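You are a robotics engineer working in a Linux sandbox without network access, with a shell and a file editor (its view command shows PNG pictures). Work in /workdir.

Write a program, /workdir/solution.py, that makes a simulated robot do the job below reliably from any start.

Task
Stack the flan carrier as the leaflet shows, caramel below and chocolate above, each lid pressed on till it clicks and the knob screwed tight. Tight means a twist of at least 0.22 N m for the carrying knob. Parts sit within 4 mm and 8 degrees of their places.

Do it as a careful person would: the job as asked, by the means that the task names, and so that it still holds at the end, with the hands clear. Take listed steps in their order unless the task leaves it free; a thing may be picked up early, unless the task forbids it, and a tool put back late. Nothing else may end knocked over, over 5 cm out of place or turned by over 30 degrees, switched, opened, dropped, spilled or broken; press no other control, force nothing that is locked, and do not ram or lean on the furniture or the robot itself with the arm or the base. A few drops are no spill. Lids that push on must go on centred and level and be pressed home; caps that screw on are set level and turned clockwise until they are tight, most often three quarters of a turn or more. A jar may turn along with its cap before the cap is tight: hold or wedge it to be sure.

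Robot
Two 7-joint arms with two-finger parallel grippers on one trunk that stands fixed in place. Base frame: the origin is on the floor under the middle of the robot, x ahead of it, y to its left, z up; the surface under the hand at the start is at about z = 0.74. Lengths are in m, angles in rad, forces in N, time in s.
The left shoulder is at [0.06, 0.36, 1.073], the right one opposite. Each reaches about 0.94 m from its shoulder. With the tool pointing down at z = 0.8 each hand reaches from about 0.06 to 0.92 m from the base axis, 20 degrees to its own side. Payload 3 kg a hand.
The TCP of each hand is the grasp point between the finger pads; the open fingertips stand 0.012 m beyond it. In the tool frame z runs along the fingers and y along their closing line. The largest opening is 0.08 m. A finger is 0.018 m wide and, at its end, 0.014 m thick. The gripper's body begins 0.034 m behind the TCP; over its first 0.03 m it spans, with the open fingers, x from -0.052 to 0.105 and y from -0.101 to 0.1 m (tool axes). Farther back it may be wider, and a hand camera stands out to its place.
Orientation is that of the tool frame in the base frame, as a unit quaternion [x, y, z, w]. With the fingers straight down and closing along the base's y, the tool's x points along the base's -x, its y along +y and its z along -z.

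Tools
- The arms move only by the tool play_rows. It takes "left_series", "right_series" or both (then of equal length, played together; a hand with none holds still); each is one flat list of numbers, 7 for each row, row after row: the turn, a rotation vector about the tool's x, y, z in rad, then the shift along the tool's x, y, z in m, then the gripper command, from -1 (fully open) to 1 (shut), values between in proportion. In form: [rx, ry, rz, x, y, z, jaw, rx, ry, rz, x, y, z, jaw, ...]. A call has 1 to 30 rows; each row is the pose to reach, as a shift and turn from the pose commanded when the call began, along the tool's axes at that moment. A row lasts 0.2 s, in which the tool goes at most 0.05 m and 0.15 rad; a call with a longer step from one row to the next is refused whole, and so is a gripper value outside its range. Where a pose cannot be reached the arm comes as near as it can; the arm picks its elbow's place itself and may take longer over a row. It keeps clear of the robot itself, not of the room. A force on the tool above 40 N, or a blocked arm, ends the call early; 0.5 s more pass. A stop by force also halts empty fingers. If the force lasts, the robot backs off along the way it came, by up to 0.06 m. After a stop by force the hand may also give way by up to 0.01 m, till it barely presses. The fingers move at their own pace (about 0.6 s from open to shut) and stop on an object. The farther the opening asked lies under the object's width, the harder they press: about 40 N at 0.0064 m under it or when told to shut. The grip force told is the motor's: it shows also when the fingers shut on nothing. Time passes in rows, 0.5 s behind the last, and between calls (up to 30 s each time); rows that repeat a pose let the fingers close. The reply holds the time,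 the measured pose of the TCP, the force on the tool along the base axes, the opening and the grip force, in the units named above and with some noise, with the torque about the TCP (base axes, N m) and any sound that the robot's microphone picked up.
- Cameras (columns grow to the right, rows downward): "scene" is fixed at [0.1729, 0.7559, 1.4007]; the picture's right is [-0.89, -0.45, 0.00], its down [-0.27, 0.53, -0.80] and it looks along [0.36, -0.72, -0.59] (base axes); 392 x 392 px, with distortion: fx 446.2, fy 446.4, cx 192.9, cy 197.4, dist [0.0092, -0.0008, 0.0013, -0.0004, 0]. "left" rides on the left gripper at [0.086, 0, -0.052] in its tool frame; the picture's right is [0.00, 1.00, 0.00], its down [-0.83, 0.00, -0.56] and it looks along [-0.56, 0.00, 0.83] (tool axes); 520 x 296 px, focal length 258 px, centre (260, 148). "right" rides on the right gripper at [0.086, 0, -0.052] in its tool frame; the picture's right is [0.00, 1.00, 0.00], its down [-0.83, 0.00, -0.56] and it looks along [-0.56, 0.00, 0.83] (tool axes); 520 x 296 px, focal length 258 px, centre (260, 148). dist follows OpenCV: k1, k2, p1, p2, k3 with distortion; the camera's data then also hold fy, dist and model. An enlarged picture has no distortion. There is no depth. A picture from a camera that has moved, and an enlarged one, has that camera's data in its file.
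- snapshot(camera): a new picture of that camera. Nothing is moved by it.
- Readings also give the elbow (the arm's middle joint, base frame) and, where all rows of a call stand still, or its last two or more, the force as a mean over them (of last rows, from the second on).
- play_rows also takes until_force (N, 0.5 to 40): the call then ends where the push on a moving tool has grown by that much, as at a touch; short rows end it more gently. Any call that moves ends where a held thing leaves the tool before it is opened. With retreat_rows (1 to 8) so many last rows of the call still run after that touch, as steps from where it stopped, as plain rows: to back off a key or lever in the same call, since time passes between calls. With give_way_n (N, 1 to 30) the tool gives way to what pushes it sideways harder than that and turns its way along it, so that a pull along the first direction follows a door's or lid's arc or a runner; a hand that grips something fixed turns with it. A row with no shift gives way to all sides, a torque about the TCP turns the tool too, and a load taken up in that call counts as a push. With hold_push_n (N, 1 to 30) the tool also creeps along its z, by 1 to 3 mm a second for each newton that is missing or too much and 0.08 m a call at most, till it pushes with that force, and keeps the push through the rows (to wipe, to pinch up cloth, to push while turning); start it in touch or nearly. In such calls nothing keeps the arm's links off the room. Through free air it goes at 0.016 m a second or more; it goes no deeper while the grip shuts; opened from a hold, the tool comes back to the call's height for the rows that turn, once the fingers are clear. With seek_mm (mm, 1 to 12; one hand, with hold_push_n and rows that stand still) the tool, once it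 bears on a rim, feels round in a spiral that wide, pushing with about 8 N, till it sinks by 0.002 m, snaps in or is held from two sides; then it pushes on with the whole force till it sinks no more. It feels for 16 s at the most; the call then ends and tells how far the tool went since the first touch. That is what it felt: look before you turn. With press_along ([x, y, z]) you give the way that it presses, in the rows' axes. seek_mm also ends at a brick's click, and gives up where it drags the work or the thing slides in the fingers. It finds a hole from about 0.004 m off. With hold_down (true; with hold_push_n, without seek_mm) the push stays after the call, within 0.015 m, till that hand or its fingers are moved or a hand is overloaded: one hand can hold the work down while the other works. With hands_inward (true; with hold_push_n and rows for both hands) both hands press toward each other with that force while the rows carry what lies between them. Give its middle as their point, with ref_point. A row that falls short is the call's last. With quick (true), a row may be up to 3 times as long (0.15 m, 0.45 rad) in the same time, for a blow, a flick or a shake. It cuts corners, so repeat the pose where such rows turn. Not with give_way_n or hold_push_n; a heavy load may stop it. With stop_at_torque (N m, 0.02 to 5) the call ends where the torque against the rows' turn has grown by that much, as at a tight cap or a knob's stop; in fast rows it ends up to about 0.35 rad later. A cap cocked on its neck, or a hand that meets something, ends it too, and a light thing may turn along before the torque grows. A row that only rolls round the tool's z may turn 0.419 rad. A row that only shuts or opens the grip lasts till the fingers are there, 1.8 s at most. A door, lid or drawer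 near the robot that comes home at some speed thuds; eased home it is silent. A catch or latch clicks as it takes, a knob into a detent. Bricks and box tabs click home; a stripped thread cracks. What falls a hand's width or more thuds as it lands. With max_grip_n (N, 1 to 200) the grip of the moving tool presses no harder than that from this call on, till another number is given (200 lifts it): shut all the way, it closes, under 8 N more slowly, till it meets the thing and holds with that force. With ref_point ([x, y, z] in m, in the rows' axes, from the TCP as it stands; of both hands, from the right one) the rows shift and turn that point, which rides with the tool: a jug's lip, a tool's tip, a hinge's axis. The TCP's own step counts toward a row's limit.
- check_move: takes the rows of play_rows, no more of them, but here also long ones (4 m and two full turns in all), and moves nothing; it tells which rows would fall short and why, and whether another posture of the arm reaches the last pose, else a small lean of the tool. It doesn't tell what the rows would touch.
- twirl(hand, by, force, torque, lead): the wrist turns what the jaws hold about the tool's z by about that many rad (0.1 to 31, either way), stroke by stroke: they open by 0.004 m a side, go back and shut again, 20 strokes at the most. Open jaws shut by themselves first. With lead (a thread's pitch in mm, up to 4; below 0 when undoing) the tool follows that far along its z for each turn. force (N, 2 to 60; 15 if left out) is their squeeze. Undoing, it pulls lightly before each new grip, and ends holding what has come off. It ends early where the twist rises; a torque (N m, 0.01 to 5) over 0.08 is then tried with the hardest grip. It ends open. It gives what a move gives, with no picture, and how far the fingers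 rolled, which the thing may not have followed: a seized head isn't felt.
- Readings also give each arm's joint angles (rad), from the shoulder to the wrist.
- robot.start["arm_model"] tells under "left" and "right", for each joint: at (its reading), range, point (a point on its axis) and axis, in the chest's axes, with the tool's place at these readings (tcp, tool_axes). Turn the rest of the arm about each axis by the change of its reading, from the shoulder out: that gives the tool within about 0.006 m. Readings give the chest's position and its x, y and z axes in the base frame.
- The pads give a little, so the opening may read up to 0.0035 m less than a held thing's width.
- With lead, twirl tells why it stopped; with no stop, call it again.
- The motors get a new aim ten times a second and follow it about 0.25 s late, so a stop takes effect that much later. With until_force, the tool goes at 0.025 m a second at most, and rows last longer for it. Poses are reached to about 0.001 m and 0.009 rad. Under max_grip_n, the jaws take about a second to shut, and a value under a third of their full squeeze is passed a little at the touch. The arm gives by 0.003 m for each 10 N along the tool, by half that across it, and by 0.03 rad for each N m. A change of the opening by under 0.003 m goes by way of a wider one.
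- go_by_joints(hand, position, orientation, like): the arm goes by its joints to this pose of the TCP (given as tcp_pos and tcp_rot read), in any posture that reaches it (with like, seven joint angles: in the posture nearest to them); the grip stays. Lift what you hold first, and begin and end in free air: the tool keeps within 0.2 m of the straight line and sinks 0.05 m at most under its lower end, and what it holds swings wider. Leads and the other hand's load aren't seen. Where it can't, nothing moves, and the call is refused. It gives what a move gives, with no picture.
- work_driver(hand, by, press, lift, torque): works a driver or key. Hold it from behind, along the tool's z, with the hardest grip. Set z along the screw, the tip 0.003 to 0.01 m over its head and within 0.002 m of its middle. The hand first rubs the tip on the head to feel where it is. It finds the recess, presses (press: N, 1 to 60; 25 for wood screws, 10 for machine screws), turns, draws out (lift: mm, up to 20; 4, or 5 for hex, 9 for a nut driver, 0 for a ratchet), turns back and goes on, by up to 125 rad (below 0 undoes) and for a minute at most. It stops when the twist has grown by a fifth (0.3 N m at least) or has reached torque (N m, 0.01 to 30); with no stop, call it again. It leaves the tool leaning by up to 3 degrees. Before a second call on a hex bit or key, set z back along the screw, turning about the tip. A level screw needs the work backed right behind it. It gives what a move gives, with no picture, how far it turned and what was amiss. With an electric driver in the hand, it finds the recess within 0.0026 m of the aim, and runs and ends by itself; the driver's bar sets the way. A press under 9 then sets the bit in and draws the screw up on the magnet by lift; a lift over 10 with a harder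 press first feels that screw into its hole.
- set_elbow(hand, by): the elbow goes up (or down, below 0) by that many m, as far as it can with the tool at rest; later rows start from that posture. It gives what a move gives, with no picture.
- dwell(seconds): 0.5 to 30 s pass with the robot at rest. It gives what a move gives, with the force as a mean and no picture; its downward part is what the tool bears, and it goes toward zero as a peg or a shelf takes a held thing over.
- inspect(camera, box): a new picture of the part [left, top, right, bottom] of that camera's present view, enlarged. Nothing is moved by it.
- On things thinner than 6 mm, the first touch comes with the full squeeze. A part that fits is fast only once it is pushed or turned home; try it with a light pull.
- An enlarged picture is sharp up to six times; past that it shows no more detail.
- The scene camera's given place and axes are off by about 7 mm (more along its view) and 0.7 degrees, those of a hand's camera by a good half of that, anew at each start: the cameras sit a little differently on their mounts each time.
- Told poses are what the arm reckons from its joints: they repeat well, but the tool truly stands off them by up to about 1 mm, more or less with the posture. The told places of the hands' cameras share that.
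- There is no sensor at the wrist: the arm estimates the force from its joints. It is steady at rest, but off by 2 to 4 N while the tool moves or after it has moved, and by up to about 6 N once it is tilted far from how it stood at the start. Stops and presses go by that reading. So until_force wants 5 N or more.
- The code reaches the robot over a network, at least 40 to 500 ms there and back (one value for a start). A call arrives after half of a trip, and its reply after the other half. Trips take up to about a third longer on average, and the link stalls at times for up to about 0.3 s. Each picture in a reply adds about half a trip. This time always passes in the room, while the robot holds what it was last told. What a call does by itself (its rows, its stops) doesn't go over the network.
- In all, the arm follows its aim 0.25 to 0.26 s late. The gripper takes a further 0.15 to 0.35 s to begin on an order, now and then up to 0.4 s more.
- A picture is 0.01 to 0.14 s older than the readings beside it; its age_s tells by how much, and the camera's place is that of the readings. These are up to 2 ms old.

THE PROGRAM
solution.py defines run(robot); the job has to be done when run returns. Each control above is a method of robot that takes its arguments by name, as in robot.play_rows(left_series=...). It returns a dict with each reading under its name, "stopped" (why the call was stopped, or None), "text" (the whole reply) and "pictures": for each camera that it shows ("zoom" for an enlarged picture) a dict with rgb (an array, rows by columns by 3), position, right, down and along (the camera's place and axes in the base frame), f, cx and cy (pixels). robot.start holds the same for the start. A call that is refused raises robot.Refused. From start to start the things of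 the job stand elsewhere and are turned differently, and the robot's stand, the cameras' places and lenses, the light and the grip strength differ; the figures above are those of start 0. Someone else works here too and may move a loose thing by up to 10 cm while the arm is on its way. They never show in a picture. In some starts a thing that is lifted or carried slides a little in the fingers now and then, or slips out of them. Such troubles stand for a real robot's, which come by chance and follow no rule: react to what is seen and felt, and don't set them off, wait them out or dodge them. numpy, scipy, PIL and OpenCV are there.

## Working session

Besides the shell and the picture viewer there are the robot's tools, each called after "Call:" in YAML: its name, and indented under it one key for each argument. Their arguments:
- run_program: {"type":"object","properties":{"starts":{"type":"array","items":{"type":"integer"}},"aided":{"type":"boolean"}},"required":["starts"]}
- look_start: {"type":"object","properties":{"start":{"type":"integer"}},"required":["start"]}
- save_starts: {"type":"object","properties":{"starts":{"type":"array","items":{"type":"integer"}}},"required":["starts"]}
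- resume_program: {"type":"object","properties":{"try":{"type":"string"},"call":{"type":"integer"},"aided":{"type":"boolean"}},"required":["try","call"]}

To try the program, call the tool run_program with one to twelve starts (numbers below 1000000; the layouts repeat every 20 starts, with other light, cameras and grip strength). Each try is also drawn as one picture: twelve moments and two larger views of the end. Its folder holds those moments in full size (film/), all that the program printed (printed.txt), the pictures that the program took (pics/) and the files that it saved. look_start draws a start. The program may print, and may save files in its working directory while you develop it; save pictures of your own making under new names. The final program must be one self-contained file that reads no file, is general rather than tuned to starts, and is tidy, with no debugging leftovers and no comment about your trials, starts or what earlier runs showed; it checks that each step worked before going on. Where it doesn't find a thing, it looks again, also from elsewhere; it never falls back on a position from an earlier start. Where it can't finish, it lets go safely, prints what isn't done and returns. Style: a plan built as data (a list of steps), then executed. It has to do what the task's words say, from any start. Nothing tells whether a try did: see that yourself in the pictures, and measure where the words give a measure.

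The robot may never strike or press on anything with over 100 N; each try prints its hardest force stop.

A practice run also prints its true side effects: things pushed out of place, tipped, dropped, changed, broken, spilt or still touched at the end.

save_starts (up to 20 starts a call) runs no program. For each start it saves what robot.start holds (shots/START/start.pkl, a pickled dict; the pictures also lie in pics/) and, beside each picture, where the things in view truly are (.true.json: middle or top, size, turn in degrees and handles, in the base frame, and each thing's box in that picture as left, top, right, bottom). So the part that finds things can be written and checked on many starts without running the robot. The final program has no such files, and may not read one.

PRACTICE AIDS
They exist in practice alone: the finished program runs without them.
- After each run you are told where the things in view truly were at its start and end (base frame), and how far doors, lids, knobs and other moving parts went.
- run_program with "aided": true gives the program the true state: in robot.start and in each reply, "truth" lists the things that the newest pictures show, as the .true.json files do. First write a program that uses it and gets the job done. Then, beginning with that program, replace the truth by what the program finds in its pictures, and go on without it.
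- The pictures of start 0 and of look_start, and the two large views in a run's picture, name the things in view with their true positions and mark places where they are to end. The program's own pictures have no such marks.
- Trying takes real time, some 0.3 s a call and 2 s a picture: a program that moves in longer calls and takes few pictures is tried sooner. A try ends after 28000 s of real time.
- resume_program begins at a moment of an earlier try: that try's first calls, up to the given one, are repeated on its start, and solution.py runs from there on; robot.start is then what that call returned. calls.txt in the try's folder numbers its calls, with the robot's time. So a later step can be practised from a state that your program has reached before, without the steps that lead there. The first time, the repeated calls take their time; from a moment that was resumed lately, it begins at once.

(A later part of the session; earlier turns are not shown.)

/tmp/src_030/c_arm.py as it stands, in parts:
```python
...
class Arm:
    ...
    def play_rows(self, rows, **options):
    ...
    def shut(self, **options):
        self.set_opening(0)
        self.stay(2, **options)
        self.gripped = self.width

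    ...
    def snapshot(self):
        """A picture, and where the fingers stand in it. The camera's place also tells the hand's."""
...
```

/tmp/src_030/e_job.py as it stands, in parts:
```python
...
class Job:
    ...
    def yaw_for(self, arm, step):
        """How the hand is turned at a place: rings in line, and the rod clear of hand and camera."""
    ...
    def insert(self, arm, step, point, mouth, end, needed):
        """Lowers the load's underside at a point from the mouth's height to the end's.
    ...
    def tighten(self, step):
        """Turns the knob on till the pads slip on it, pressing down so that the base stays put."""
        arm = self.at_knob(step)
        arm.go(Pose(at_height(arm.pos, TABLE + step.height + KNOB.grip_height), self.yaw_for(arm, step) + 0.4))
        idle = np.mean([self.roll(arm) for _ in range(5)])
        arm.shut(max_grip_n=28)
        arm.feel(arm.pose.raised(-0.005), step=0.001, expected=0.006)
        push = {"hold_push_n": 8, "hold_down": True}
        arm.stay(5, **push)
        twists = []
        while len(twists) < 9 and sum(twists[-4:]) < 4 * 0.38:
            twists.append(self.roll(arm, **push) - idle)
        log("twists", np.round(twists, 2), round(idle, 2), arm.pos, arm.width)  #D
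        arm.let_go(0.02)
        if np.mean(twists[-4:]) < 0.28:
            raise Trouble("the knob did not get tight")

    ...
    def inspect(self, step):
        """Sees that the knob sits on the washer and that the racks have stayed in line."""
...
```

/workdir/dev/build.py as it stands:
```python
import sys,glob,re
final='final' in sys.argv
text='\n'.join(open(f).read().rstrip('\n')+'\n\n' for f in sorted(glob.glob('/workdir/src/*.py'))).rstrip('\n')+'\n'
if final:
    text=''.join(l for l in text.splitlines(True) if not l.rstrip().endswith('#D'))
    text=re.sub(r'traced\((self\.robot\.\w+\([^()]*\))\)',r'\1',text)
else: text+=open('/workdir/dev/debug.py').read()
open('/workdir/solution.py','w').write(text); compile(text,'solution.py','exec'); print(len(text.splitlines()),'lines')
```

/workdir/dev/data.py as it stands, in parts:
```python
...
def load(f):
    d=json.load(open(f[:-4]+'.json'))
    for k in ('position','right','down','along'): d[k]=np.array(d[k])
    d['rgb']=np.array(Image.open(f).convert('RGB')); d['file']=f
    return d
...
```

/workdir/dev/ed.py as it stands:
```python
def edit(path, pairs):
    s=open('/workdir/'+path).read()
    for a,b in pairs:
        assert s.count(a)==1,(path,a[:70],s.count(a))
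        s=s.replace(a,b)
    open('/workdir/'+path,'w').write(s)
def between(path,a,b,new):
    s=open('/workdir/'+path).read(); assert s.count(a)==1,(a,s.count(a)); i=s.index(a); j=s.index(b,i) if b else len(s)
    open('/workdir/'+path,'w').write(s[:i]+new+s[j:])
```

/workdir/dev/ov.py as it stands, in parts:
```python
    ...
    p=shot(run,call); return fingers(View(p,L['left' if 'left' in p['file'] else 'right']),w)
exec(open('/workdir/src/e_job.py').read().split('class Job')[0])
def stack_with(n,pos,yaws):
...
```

```bash
cd /workdir && cp /tmp/final_030.py /tmp/keep.py; for s in 82 78; do grep -E "== (start|screw|tighten|inspect)|twirl|twists|!" runs/031_start$s/log.txt | cut -c1-250 | tail -14; echo; done; grep -h twists runs/028_*/log.txt | cut -c1-160; ls exp; python - <<'EOF'
import pickle,json,glob
f=glob.glob('/workdir/shots/2/pics/*scene*.true.json')[0]
d=json.load(open(f)); print(type(d)); 
for t in (d if isinstance(d,list) else d['things'])[:3]: print(t)
EOF
```

```text
[335 657 1282]    ! left [0.5931, 0.1939, 0.8708] ['heard: snap']
[358 705 1370]    ! left [0.5213, 0.5598, 1.1206] ['left hand out of reach, approached as far as the arm can: row 1']
[373 733 1428]    ! left [0.6465, 0.1338, 0.8706] ['heard: snap']
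[422 817 1603] == start knob None
[440 846 1660] == screw knob None
[441 913 1816]    ! left [0.6383, 0.18, 0.9128] ['fingers rolled: 19.722', 'strokes: 7']
[441 913 1816] twirl 19.722 None [0.6383, 0.18, 0.9128]
[442 978 1980]    ! left [0.6381, 0.1798, 0.9094] ['fingers rolled: 15.708', 'strokes: 6']
[442 978 1980] twirl 35.43 None [0.6381, 0.1798, 0.9094]
[443 1005 2045]    ! left [0.637, 0.1797, 0.9093] ['fingers rolled: 2.356', 'strokes: 3', 'stopped: the twist at the wrist rose to the torque asked for']
[443 1005 2045] twirl 37.786 the twist at the wrist rose to the torque asked for [0.637, 0.1797, 0.9093]
[444 1007 2047] == tighten knob None
[458 1032 2094] twists [0.32, 0.4, 0.47, 0.57] 0.07 [0.637, 0.1805, 0.9099] 0.0364
[459 1034 2097] == inspect knob None

[433 764 1463]    ! left [0.4812, 0.0961, 1.02] ['left hand out of reach, approached as far as the arm can: row 1']
[447 792 1520] == screw knob None
[448 859 1691]    ! right [0.5093, 0.0759, 0.9145] ['fingers rolled: 17.628', 'strokes: 7']
[448 859 1691] twirl 17.628 None [0.5093, 0.0759, 0.9145]
[449 923 1855]    ! right [0.5095, 0.0762, 0.9114] ['fingers rolled: 15.708', 'strokes: 6']
[449 923 1855] twirl 33.336 None [0.5095, 0.0762, 0.9114]
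[450 960 1943]    ! right [0.5092, 0.0758, 0.9109] ['fingers rolled: 4.538', 'strokes: 4', 'stopped: the twist at the wrist rose to the torque asked for']
[450 960 1943] twirl 37.873999999999995 the twist at the wrist rose to the torque asked for [0.5092, 0.0758, 0.9109]
[451 961 1944] == tighten knob None
[469 987 2011] twists [0.28, 0.38, 0.35, 0.36, 0.34, 0.33, 0.22, 0.33, 0.36] 0.01 [0.5098, 0.0762, 0.9083] 0.0363
[470 989 2013] == inspect knob None
[475 1001 2024]    ! left [0.4728, 0.0761, 1.0199] ['left hand out of reach, approached as far as the arm can: row 1']
[482 1015 2037]    ! left [0.4733, 0.0741, 1.0209] ['left hand out of reach, approached as far as the arm can: row 1']
[524 1095 2232]    ! left [0.5088, 0.0746, 0.9701] ['left hand out of reach, approached as far as the arm can: row 1']

[471 1019 1902] twists [0.29, 0.48, 0.28, 0.28, 0.25, 0.3, 0.29, 0.34, 0.29] 0.13 [0.5904, 0.0818, 0.9087] 0.0363
[523 1155 2035] twists [0.33, 0.39, 0.39, 0.25, 0.38, 0.31, 0.39, 0.22, 0.34] 0.1 [0.5675, 0.1203, 0.9083] 0.0364
[509 1208 2089] twists [0.15, 0.16, 0.39, 0.48, 0.33, 0.21, 0.11, 0.26, 0.39] 0.09 [0.6417, 0.1796, 0.9083] 0.0362
[523 1234 2131] twists [0.36, 0.35, 0.4, 0.49] -0.02 [0.6412, 0.1801, 0.9091] 0.0365
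[430 1087 1951] twists [0.34, 0.34, 0.51, 0.46] 0.04 [0.5962, 0.1804, 0.9082] 0.0363
[474 1226 2182] twists [0.26, 0.29, 0.42, 0.39, 0.41, 0.38] 0.09 [0.7041, 0.0319, 0.9089] 0.0364
[478 1147 2043] twists [0.35, 0.21, 0.37, 0.4, 0.39, 0.43] -0.11 [0.5993, 0.0703, 0.9088] 0.0364
[498 1133 2124] twists [0.37, 0.33, 0.35, 0.47] 0.07 [0.5471, 0.0793, 0.9096] 0.0364
[710 1960 4026] twists [0.38, 0.32, 0.34, 0.29, 0.34, 0.31, 0.33, 0.5, 0.37] -0.24 [0.5435, 0.1205, 0.9087] 0.0365
[548 1296 2407] twists [0.34, 0.34, 0.28, 0.48, 0.34, 0.57] 0.15 [0.5332, 0.2006, 0.9083] 0.0363
[466 1025 1853] twists [0.36, 0.4, 0.45, 0.52] 0.01 [0.5855, 0.1773, 0.9095] 0.0362
[523 1112 2018] twists [0.34, 0.59, 0.53, 0.57] -0.06 [0.6403, 0.1313, 0.9094] 0.0362
[446 994 1792] twists [0.56, 0.32, 0.35, 0.25, 0.54, 0.4] 0.07 [0.5891, 0.1304, 0.9084] 0.0364
common.py
e1.py
e2.py
e3.py
e4.py
e5.py
e6.py
<class 'dict'>
{'name': 'flan carrier base', 'centre': [0.64, 0.18, 0.808], 'size': [0.152, 0.152, 0.137], 'yaw': -90.0, 'tilt': 0, 'foot_top_z': [0.74, 0.877], 'box': [161, 168, 196, 205]}
{'name': 'short spacer', 'centre': [0.523, -0.087, 0.75], 'size': [0.02, 0.02, 0.02], 'yaw': -93.0, 'tilt': 0, 'foot_top_z': [0.74, 0.76], 'box': [230, 168, 235, 174]}
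{'name': 'cup rack', 'centre': [0.518, 0.466, 0.751], 'size': [0.141, 0.13, 0.022], 'yaw': -55.0, 'tilt': 0, 'foot_top_z': [0.74, 0.762], 'box': [147, 231, 181, 257]}
```

```bash
cd /workdir && sed -n 440,460p runs/031_start82/calls.txt | tr '\n' ';'; cat > solution.py <<'EOF'
import numpy as np
def run(robot):
    def rows(r, **o): return robot.play_rows(left_series=[float(v) for v in r], **o)
    def yaws():
        out = {}
        for cam in ("left", "scene"):
            for t in robot.snapshot(camera=cam).get("truth", []):
                for k in ("knob", "washer", "base"):
                    if k in t["name"]: out[k] = t["yaw"]; 
                if "knob" in t["name"]: extra = {a: b for a, b in t.items() if a not in ("name", "centre", "size", "yaw", "tilt", "box")}; out["x"] = extra
            if len(out) == 4: break
        return out
    def roll(a, jaw, **o):
        r = rows([0, 0, a / 2, 0, 0, 0, jaw] + [0, 0, a, 0, 0, 0, jaw] * 4, **o)
        return r
    print(yaws())
    op = 1 - 0.05 / 0.04
    idle = [roll(0.03, op)["left_torque"][2] for _ in range(8)]
    print("idle", np.round(idle, 2)); b = np.mean(idle)
    rows([0, 0, 0, 0, 0, 0, 1] * 2, max_grip_n=200)
    r = rows(sum(([0, 0, 0, 0, 0, 0.001 * k, 1] for k in range(1, 6)), []), until_force=6)
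    print(r["left_finger_force"], r["left_contact_force"])
    push = dict(hold_push_n=8, hold_down=True)
    rows([0, 0, 0, 0, 0, 0, 1] * 5, **push)
    from scipy.spatial.transform import Rotation as R
    def hy(r): m = R.from_quat(r["left_tcp_rot"]).as_matrix(); return round(np.degrees(np.arctan2(-m[0, 1], m[1, 1])), 1)
    for a, n in ((0.03, 16), (-0.03, 28)):
        for i in range(n):
            r = roll(a, 1, **push)
            y = yaws(); x = y.pop("x", None)
            print(a, hy(r), round(r["left_torque"][2] - b, 2), round(r["left_contact_force"][2], 1), y, [l for l in r["text"].splitlines() if l.startswith("heard")], x if i == 0 else "")
EOF
```

```text
440 845.7 s play_rows;441 913.1 s twirl;442 978.2 s twirl;443 1004.9 s twirl;444 1006.8 s play_rows;445 1012.5 s play_rows;446 1013.6 s play_rows;447 1015.1 s play_rows;448 1016.6 s play_rows;449 1018.1 s play_rows;450 1019.5 s play_rows;451 1021.0 s play_rows;452 1023.1 s play_rows;453 1024.8 s play_rows;454 1026.5 s play_rows;455 1027.9 s play_rows;456 1029.4 s play_rows;457 1030.9 s play_rows;458 1032.4 s play_rows;459 1033.9 s play_rows;460 1036.0 s play_rows;
```

Call:
resume_program:
  try: "031_start82"
  call: 444
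  aided: true

```text
start 82: the program ran to its end; ended at 1126 s after 145 calls; force stops 0; side effects: fl handle is still touched; picture: runs/032_start82/film.png
truly, at the start (base frame, m): flan carrier base middle [0.64, 0.18, 0.808], turned -90.0 degrees; short spacer middle [0.523, -0.087, 0.75], turned -93.0 degrees; cup rack middle [0.518, 0.466, 0.751], turned -55.0 degrees; caramel flan cup middle [0.459, 0.32, 0.76], turned -96.0 degrees; caramel flan cup middle [0.68, -0.112, 0.76], turned 136.0 degrees; caramel flan cup middle [0.745, 0.317, 0.76], turned -89.0 degrees; long spacer middle [0.509, -0.15, 0.76], turned 108.0 degrees; cup rack middle [0.768, 0.495, 0.751], turned -105.0 degrees; chocolate flan cup middle [0.624, 0.321, 0.76], turned -90.0 degrees; chocolate flan cup middle [0.534, 0.045, 0.76], turned -102.0 degrees; chocolate flan cup middle [0.769, 0.175, 0.76], turned -109.0 degrees; thick washer middle [0.595, -0.118, 0.744], turned -146.0 degrees; flan lid middle [0.752, 0.008, 0.751], turned -120.0 degrees; flan lid middle [0.491, 0.229, 0.751], turned -11.0 degrees; flan lid middle [0.647, 0.008, 0.751], turned 167.0 degrees; flan lid middle [0.499, 0.135, 0.751], turned -25.0 degrees
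truly, at the end (base frame, m): flan carrier base middle [0.638, 0.18, 0.808], turned -90.0 degrees; cup rack middle [0.645, 0.169, 0.779], turned 31.0 degrees; caramel flan cup middle [0.663, 0.139, 0.772], turned 70.0 degrees; long spacer middle [0.638, 0.18, 0.81], turned 147.0 degrees; cup rack middle [0.626, 0.179, 0.841], turned -88.0 degrees; chocolate flan cup middle [0.59, 0.177, 0.834], turned -73.0 degrees; chocolate flan cup middle [0.663, 0.139, 0.834], turned -77.0 degrees; thick washer middle [0.638, 0.18, 0.856], turned -122.0 degrees; flan lid middle [0.662, 0.221, 0.797], turned -155.0 degrees; flan lid middle [0.591, 0.18, 0.797], turned -80.0 degrees; flan lid middle [0.663, 0.139, 0.797], turned 97.0 degrees; flan lid middle [0.59, 0.177, 0.859], turned 30.0 degrees; flan lid middle [0.663, 0.139, 0.859], turned -98.0 degrees; flan lid middle [0.661, 0.223, 0.859], turned -70.0 degrees; carrying knob middle [0.638, 0.18, 0.887], turned 77.0 degrees; leaflet middle [0.924, 0.18, 0.873], turned -90.0 degrees
.2 {'base': -90.0, 'washer': -123.0} [] 
0.03 -171.9 0.39 7.4 {'base': -90.0, 'washer': -123.0} [] 
0.03 -173.3 0.26 8.2 {'base': -90.0, 'washer': -123.0} [] 
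0.03 -175.1 0.3 8.6 {'base': -90.0, 'washer': -124.0} [] 
0.03 -176.6 0.35 7.8 {'base': -90.0, 'washer': -124.0} [] 
0.03 -178.3 0.47 7.4 {'base': -90.0, 'washer': -124.0} [] 
0.03 -179.9 0.35 7.5 {'base': -90.0, 'washer': -124.0} [] 
0.03 178.2 0.45 8.2 {'base': -90.0, 'washer': -124.0} [] 
0.03 176.8 0.36 8.0 {'base': -90.0, 'washer': -124.0} [] 
0.03 175.0 0.4 8.2 {'base': -90.0, 'washer': -124.0} [] 
0.03 173.0 0.52 7.0 {'base': -90.0, 'washer': -124.0} [] 
0.03 171.4 0.52 7.3 {'base': -90.0, 'washer': -124.0} [] 
0.03 169.9 0.39 8.6 {'base': -90.0, 'washer': -125.0} [] 
0.03 168.0 0.44 7.0 {'base': -90.0, 'washer': -125.0} [] 
-0.03 168.1 -0.58 7.8 {'base': -90.0, 'washer': -125.0} [] None
-0.03 169.7 -0.49 8.3 {'base': -90.0, 'washer': -124.0} [] 
-0.03 171.4 -0.43 7.5 {'base': -90.0, 'washer': -124.0} [] 
-0.03 173.1 -0.39 8.7 {'base': -90.0, 'washer': -124.0} [] 
-0.03 175.0 -0.3 7.3 {'base': -90.0, 'washer': -124.0} [] 
-0.03 176.4 -0.33 7.2 {'base': -90.0, 'washer': -124.0} [] 
-0.03 178.4 -0.37 8.3 {'base': -90.0, 'washer': -124.0} [] 
-0.03 -179.7 -0.29 6.8 {'base': -90.0, 'washer': -124.0} [] 
-0.03 -178.1 -0.17 5.6 {'base': -90.0, 'washer': -124.0} [] 
-0.03 -176.4 -0.14 8.6 {'base': -90.0, 'washer': -124.0} [] 
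-0.03 -174.6 -0.11 5.9 {'base': -90.0, 'washer': -124.0} [] 
-0.03 -172.9 -0.27 7.8 {'base': -90.0, 'washer': -123.0} [] 
-0.03 -171.1 -0.13 6.5 {'base': -90.0, 'washer': -123.0} [] 
-0.03 -169.1 -0.18 7.5 {'base': -90.0, 'washer': -123.0} [] 
-0.03 -167.5 -0.18 8.1 {'base': -90.0, 'washer': -123.0} [] 
-0.03 -165.5 -0.23 7.1 {'base': -90.0, 'washer': -123.0} [] 
-0.03 -163.9 -0.14 8.2 {'base': -90.0, 'washer': -123.0} [] 
-0.03 -162.3 -0.05 7.7 {'base': -90.0, 'washer': -123.0} [] 
-0.03 -160.7 -0.12 8.1 {'base': -90.0, 'washer': -123.0} [] 
-0.03 -158.8 0.0 7.2 {'base': -90.0, 'washer': -123.0} [] 
-0.03 -157.2 -0.14 7.8 {'base': -90.0, 'washer': -123.0} [] 
-0.03 -155.4 -0.12 8.2 {'base': -90.0, 'washer': -123.0} [] 
-0.03 -153.6 0.02 9.0 {'base': -90.0, 'washer': -123.0} [] 
-0.03 -151.8 -0.01 7.8 {'base': -90.0, 'washer': -123.0} [] 
-0.03 -149.9 -0.03 8.4 {'base': -90.0, 'washer': -123.0} [] 
-0.03 -148.6 -0.04 7.8 {'base': -90.0, 'washer': -123.0} [] 
-0.03 -146.6 -0.04 7.7 {'base': -90.0, 'washer': -122.0} [] 
-0.03 -144.8 -0.08 9.2 {'base': -90.0, 'washer': -122.0} []
```

```bash
cd /workdir && head -8 runs/032_start82/printed.txt | cut -c1-200; cat > solution.py <<'EOF'
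import numpy as np
from scipy.spatial.transform import Rotation as R
def run(robot):
    S = "right"
    def rows(r, **o): return robot.play_rows(**{S + "_series": [float(v) for v in r]}, **o)
    def yaws():
        out = {}
        for t in robot.inspect(camera=S, box=[235, 225, 285, 275]).get("truth", []):
            for k in ("knob", "washer", "base"):
                if k in t["name"]: out[k] = t["yaw"]
        return out
    def hy(r): m = R.from_quat(r[S + "_tcp_rot"]).as_matrix(); return round(np.degrees(np.arctan2(-m[0, 1], m[1, 1])) % 360, 1)
    def rolls(name, a, n, jaw, **o):
        rs = [rows([0, 0, a / 2, 0, 0, 0, jaw] + [0, 0, a, 0, 0, 0, jaw] * 3, **o) for _ in range(n)]
        t = np.array([r[S + "_torque"][2] for r in rs])
        print(name, hy(rs[-1]), np.round(t, 2).tolist(), "mean %.3f" % t.mean(), "fz %.1f" % np.mean([r[S + "_contact_force"][2] for r in rs]), "z", rs[-1][S + "_tcp_pos"][2], "F", rs[-1][S + "_finger_force"], yaws(), [l for r in rs for l in r["text"].splitlines() if l.startswith("heard")])
    op = 1 - 0.05 / 0.04
    rolls("idle+", 0.04, 8, op); rolls("idle-", -0.04, 14, op); rolls("idle+", 0.04, 6, op)
    rows([0, 0, 0, 0, 0, 0, 1] * 2, max_grip_n=200)
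    rolls("free", 0.05, 5, 1); rolls("free", 0.05, 5, 1)
    rows(sum(([0, 0, 0, 0, 0, 0.001 * k, 1] for k in range(1, 6)), []), until_force=6)
    for p in (8, 4):
        push = dict(hold_push_n=p, hold_down=True)
        rows([0, 0, 0, 0, 0, 0, 1] * 5, **push)
        rolls(f"push{p}", 0.05, 7, 1, **push)
    for _ in range(4): rolls("back4", -0.04, 5, 1, **push)
    print([(t["name"], t["yaw"]) for t in robot.snapshot(camera="scene")["truth"] if "base" in t["name"] or "rack" in t["name"]])
EOF
```

```text
{'base': -90.0, 'washer': -123.0}
idle [-0.04 -0.1   0.13  0.07  0.05  0.16  0.07  0.12]
37.1 [1.9, 0.6, -0.5]
0.03 -166.6 0.23 9.6 {'base': -90.0, 'washer': -123.0} [] None
0.03 -168.5 0.29 9.0 {'base': -90.0, 'washer': -123.0} [] 
0.03 -170.2 0.4 8.2 {'base': -90.0, 'washer': -123.0} [] 
0.03 -171.9 0.39 7.4 {'base': -90.0, 'washer': -123.0} [] 
0.03 -173.3 0.26 8.2 {'base': -90.0, 'washer': -123.0} [] 
```

Call:
resume_program:
  try: "031_start78"
  call: 451
  aided: true

```text
start 78: the program ran to its end; ended at 1072 s after 88 calls; force stops 0; side effects: fl handle is still touched; picture: runs/033_start78/film.png
truly, at the start (base frame, m): flan carrier base middle [0.51, 0.076, 0.808], turned -90.0 degrees; short spacer middle [0.363, -0.204, 0.75], turned -143.0 degrees; cup rack middle [0.412, 0.365, 0.751], turned 10.0 degrees; caramel flan cup middle [0.387, 0.122, 0.76], turned 0.0 degrees; caramel flan cup middle [0.637, 0.033, 0.76], turned -114.0 degrees; caramel flan cup middle [0.363, 0.235, 0.76], turned 84.0 degrees; long spacer middle [0.482, -0.229, 0.76], turned -126.0 degrees; cup rack middle [0.582, 0.369, 0.751], turned -2.0 degrees; chocolate flan cup middle [0.452, 0.228, 0.76], turned -163.0 degrees; chocolate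 flan cup middle [0.475, -0.071, 0.76], turned -96.0 degrees; chocolate flan cup middle [0.604, 0.219, 0.76], turned 172.0 degrees; thick washer middle [0.433, -0.196, 0.744], turned 40.0 degrees; flan lid middle [0.626, -0.141, 0.751], turned -69.0 degrees; flan lid middle [0.378, -0.01, 0.751], turned 102.0 degrees; flan lid middle [0.547, -0.248, 0.751], turned -173.0 degrees; flan lid middle [0.54, -0.162, 0.751], turned 2.0 degrees
truly, at the end (base frame, m): flan carrier base middle [0.51, 0.076, 0.808], turned -90.0 degrees; short spacer middle [0.509, 0.075, 0.758], turned -89.0 degrees; cup rack middle [0.516, 0.065, 0.779], turned 31.0 degrees; caramel flan cup middle [0.462, 0.074, 0.772], turned -6.0 degrees; caramel flan cup middle [0.534, 0.034, 0.772], turned -97.0 degrees; caramel flan cup middle [0.533, 0.118, 0.772], turned 160.0 degrees; long spacer middle [0.51, 0.076, 0.81], turned -121.0 degrees; cup rack middle [0.498, 0.076, 0.841], turned -87.0 degrees; chocolate flan cup middle [0.535, 0.037, 0.834], turned -172.0 degrees; chocolate flan cup middle [0.532, 0.118, 0.834], turned -162.0 degrees; chocolate flan cup middle [0.462, 0.075, 0.834], turned 99.0 degrees; thick washer middle [0.51, 0.076, 0.856], turned 51.0 degrees; flan lid middle [0.462, 0.074, 0.797], turned -55.0 degrees; flan lid middle [0.533, 0.118, 0.797], turned 134.0 degrees; flan lid middle [0.534, 0.034, 0.797], turned -171.0 degrees; flan lid middle [0.535, 0.037, 0.859], turned -38.0 degrees
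idle+ 39.4 [-0.08, -0.02, -0.05, -0.1, -0.08, -0.03, -0.03, -0.01] mean -0.050 fz 0.6 z 0.9102 F 0.0 {'base': -90.0, 'washer': 51.0} []
idle- 71.3 [-0.03, -0.09, -0.06, 0.0, 0.04, -0.04, -0.04, -0.01, -0.03, -0.02, -0.06, -0.04, -0.04, 0.01] mean -0.029 fz 1.1 z 0.9103 F 0.1 {'base': -90.0, 'washer': 51.0} []
idle+ 57.8 [0.02, -0.07, -0.08, -0.12, -0.06, -0.06] mean -0.062 fz 0.6 z 0.9105 F 0.0 {'base': -90.0, 'washer': 51.0} []
free 44.1 [0.18, 0.23, 0.14, 0.19, 0.17] mean 0.182 fz 0.1 z 0.9106 F 24.7 {'base': -90.0, 'washer': 51.0} []
free 29.5 [0.27, 0.23, 0.33, 0.36, 0.41] mean 0.320 fz -0.2 z 0.9107 F 25.5 {'base': -90.0, 'washer': 51.0} []
push8 9.8 [0.3, 0.26, 0.45, 0.4, 0.42, 0.42, 0.45] mean 0.386 fz 8.0 z 0.9094 F 25.3 {'base': -90.0, 'washer': 50.0} []
push4 349.6 [0.26, 0.27, 0.39, 0.29, 0.36, 0.35, 0.25] mean 0.310 fz 4.0 z 0.9093 F 24.9 {'base': -90.0, 'washer': 50.0} []
back4 0.0 [-0.37, -0.36, -0.43, -0.3, -0.28] mean -0.348 fz 3.6 z 0.909 F 24.7 {'base': -90.0, 'washer': 50.0} []
back4 11.2 [-0.33, -0.42, -0.35, -0.39, -0.33] mean -0.364 fz 3.9 z 0.9088 F 25.2 {'base': -90.0, 'washer': 50.0} []
back4 22.8 [-0.26, -0.21, -0.18, -0.13, -0.06] mean -0.168 fz 4.1 z 0.9088 F 25.4 {'base': -90.0, 'washer': 51.0} []
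back4 34.8 [-0.07, -0.01, -0.01, 0.05, 0.08] mean 0.008 fz 4.1 z 0.9088 F 24.7 {'base': -90.0, 'washer': 51.0} []
[('flan carrier base', -90.0), ('cup rack', 31.0), ('cup rack', -87.0)]
```

```bash
cd /workdir && cat > /tmp/e4.py <<'EOF'
import sys; sys.path.insert(0,'/workdir/dev')
from ed import *
edit('src/e_job.py',[
("""self.yaw_for(arm, step) + 0.4))
        idle = np.mean([self.roll(arm) for _ in range(5)])
        arm.shut(max_grip_n=28)
""","""self.yaw_for(arm, step) + 0.5))
        idle = np.mean([self.roll(arm) for _ in range(6)])
        arm.shut(max_grip_n=32)
"""),
("""        twists = []
        while len(twists) < 9 and sum(twists[-4:]) < 4 * 0.38:
            twists.append(self.roll(arm, **push) - idle)
""","""        twists = [self.roll(arm, **push) - idle for _ in range(14)]
"""),
("""        if np.mean(twists[-4:]) < 0.28:
""","""        if np.mean(twists[-6:]) < 0.28:
"""),
])
EOF
python /tmp/e4.py; python dev/build.py final
python - <<'EOF'
L=[l.split() for l in open('/workdir/runs/030_start82/calls.txt')]
t=0;out=[]
for n,tt,_,name in [l[:4] for l in L]:
    d=float(tt)-t; t=float(tt)
    out.append(f"\n[{n}]S" if name=='snapshot' else (f"{d:.1f}" if name=='play_rows' else f"{name}:{d:.1f}"))
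s=' '.join(out).split('\n')
print(' '.join(s[18:]))
EOF
```

```text
1927 lines
[42]S 32.6  [44]S 6.0 0.9  [47]S 1.6  [49]S 4.7  [51]S 1.8 1.1 1.2 5.6 1.3  [57]S 1.4 2.1  [60]S 3.7  [62]S 6.1 0.9  [65]S 1.2 2.0  [68]S 4.1  [70]S 1.8 1.1 5.7 1.5  [75]S 1.6 2.1  [78]S 3.3  [80]S 5.5  [82]S 1.2 1.1 2.0  [86]S 4.0  [88]S 3.5 4.0 1.5 2.8  [93]S 4.3 4.7  [96]S 5.5  [98]S 1.4 1.1 1.1 2.0  [103]S 4.5  [105]S 3.6 1.2 4.2 1.4 2.5  [111]S 5.7 3.7  [114]S 5.5  [116]S 1.2 1.1 1.9  [120]S 5.6  [122]S 3.6 1.1 4.0 1.5 2.7  [128]S 3.4  [130]S 6.1  [132]S 1.2 1.1 1.1 1.8  [137]S 3.8  [139]S 2.8 2.8 1.5 2.5  [144]S 4.0  [146]S 6.0  [148]S 1.2 1.1 1.5  [152]S 3.8  [154]S 3.0 1.1 2.7 1.4 2.3  [160]S 3.2  [162]S 6.0  [164]S 1.2 1.1 1.1 1.7  [169]S 3.4  [171]S 3.0 1.1 1.1 2.9 1.3 2.5  [178]S 1.9  [180]S 4.3 2.5 1.5 2.5 1.5 2.3  [187]S 4.5  [189]S 5.8  [191]S 1.6  [193]S 4.3  [195]S 2.2 5.7 3.1  [199]S 1.7 2.4  [202]S 3.8  [204]S 5.9 0.9  [207]S 1.2 1.1 1.1 1.4  [212]S 4.6  [214]S 1.9 5.7 1.1  [218]S 1.7 2.1  [221]S 4.7  [223]S 6.0  [225]S 1.2 1.1 1.1 2.0  [230]S 4.7  [232]S 3.7 1.1 4.2 1.4 2.6  [238]S 4.1  [240]S 5.6  [242]S 1.2 1.1 2.0  [246]S 4.9  [248]S 3.8 3.9 1.3 2.3  [253]S 6.3  [255]S 5.9  [257]S 1.2 1.1 1.0 2.2  [262]S 6.2 0.8  [265]S 4.0 1.1 1.1 1.0 3.9 1.3 2.5  [273]S 4.7  [275]S 6.4 0.9  [278]S 1.6  [280]S 4.7  [282]S 3.0 1.1 2.7 1.3 2.4  [288]S 5.5 4.6  [291]S 6.0 0.9  [294]S 1.2 1.1 1.7  [298]S 4.4  [300]S 3.3 1.1 2.6 1.4 2.4  [306]S 7.0 4.1  [309]S 6.0 0.9  [312]S 1.2 1.1 1.1 1.5  [317]S 3.9  [319]S 3.4 1.1 1.0 1.1 2.8 1.3 2.3  [327]S 4.0  [329]S 6.1 1.3  [332]S 1.2 1.1 1.1 1.5  [337]S 4.2  [339]S 2.2 1.2 1.1 1.1 3.3  [345]S 1.8 2.4  [348]S 2.1  [350]S 3.5 2.3 1.1 1.1 1.1 1.3 2.5 1.5 2.3  [360]S 2.5  [362]S 4.3 2.1 2.3 2.7 1.5 1.8 3.2  [370]S 2.5  [372]S 4.2  [374]S 5.3  [376]S 1.3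 1.1 1.0 2.0  [381]S 3.7  [383]S 2.0 2.6 1.1 1.4 twirl:67.4 twirl:66.3 twirl:26.1 1.5 5.8 0.9 1.5 1.5 1.5 1.4 1.5 2.1 1.8 1.7 1.4 1.5 1.5 1.5 1.5 2.1  [408]S 4.2 1.5 1.7
```

```bash
cd /workdir && python dev/build.py final && python dev/lint.py && rm -rf /tmp/src_034 && cp -r src /tmp/src_034 && cp solution.py /tmp/final_034.py && grep -n -A22 "def tighten" solution.py
```

```text
1927 lines
unused def run
undefined set()
1855:    def tighten(self, step):
1856-        """Turns the knob on till the pads slip on it, pressing down so that the base stays put."""
1857-        arm = self.at_knob(step)
1858-        arm.go(Pose(at_height(arm.pos, TABLE + step.height + KNOB.grip_height), self.yaw_for(arm, step) + 0.5))
1859-        idle = np.mean([self.roll(arm) for _ in range(6)])
1860-        arm.shut(max_grip_n=32)
1861-        arm.feel(arm.pose.raised(-0.005), step=0.001, expected=0.006)
1862-        push = {"hold_push_n": 8, "hold_down": True}
1863-        arm.stay(5, **push)
1864-        twists = [self.roll(arm, **push) - idle for _ in range(14)]
1865-        arm.let_go(0.02)
1866-        if np.mean(twists[-6:]) < 0.28:
1867-            raise Trouble("the knob did not get tight")
1868-
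1869-    @staticmethod
1870-    def roll(arm, **options):
1871-        """Rolls the hand a little clockwise; returns the twist against it."""
1872-        arm.play_rows([0, 0, 0.025, 0, 0, 0, arm.jaw] + [0, 0, 0.05, 0, 0, 0, arm.jaw] * 3, **options)
1873-        return arm.twist
1874-
1875-    def inspect(self, step):
1876-        """Sees that the knob sits on the washer and that the racks have stayed in line."""
1877-        view = self.measure_racks()
```

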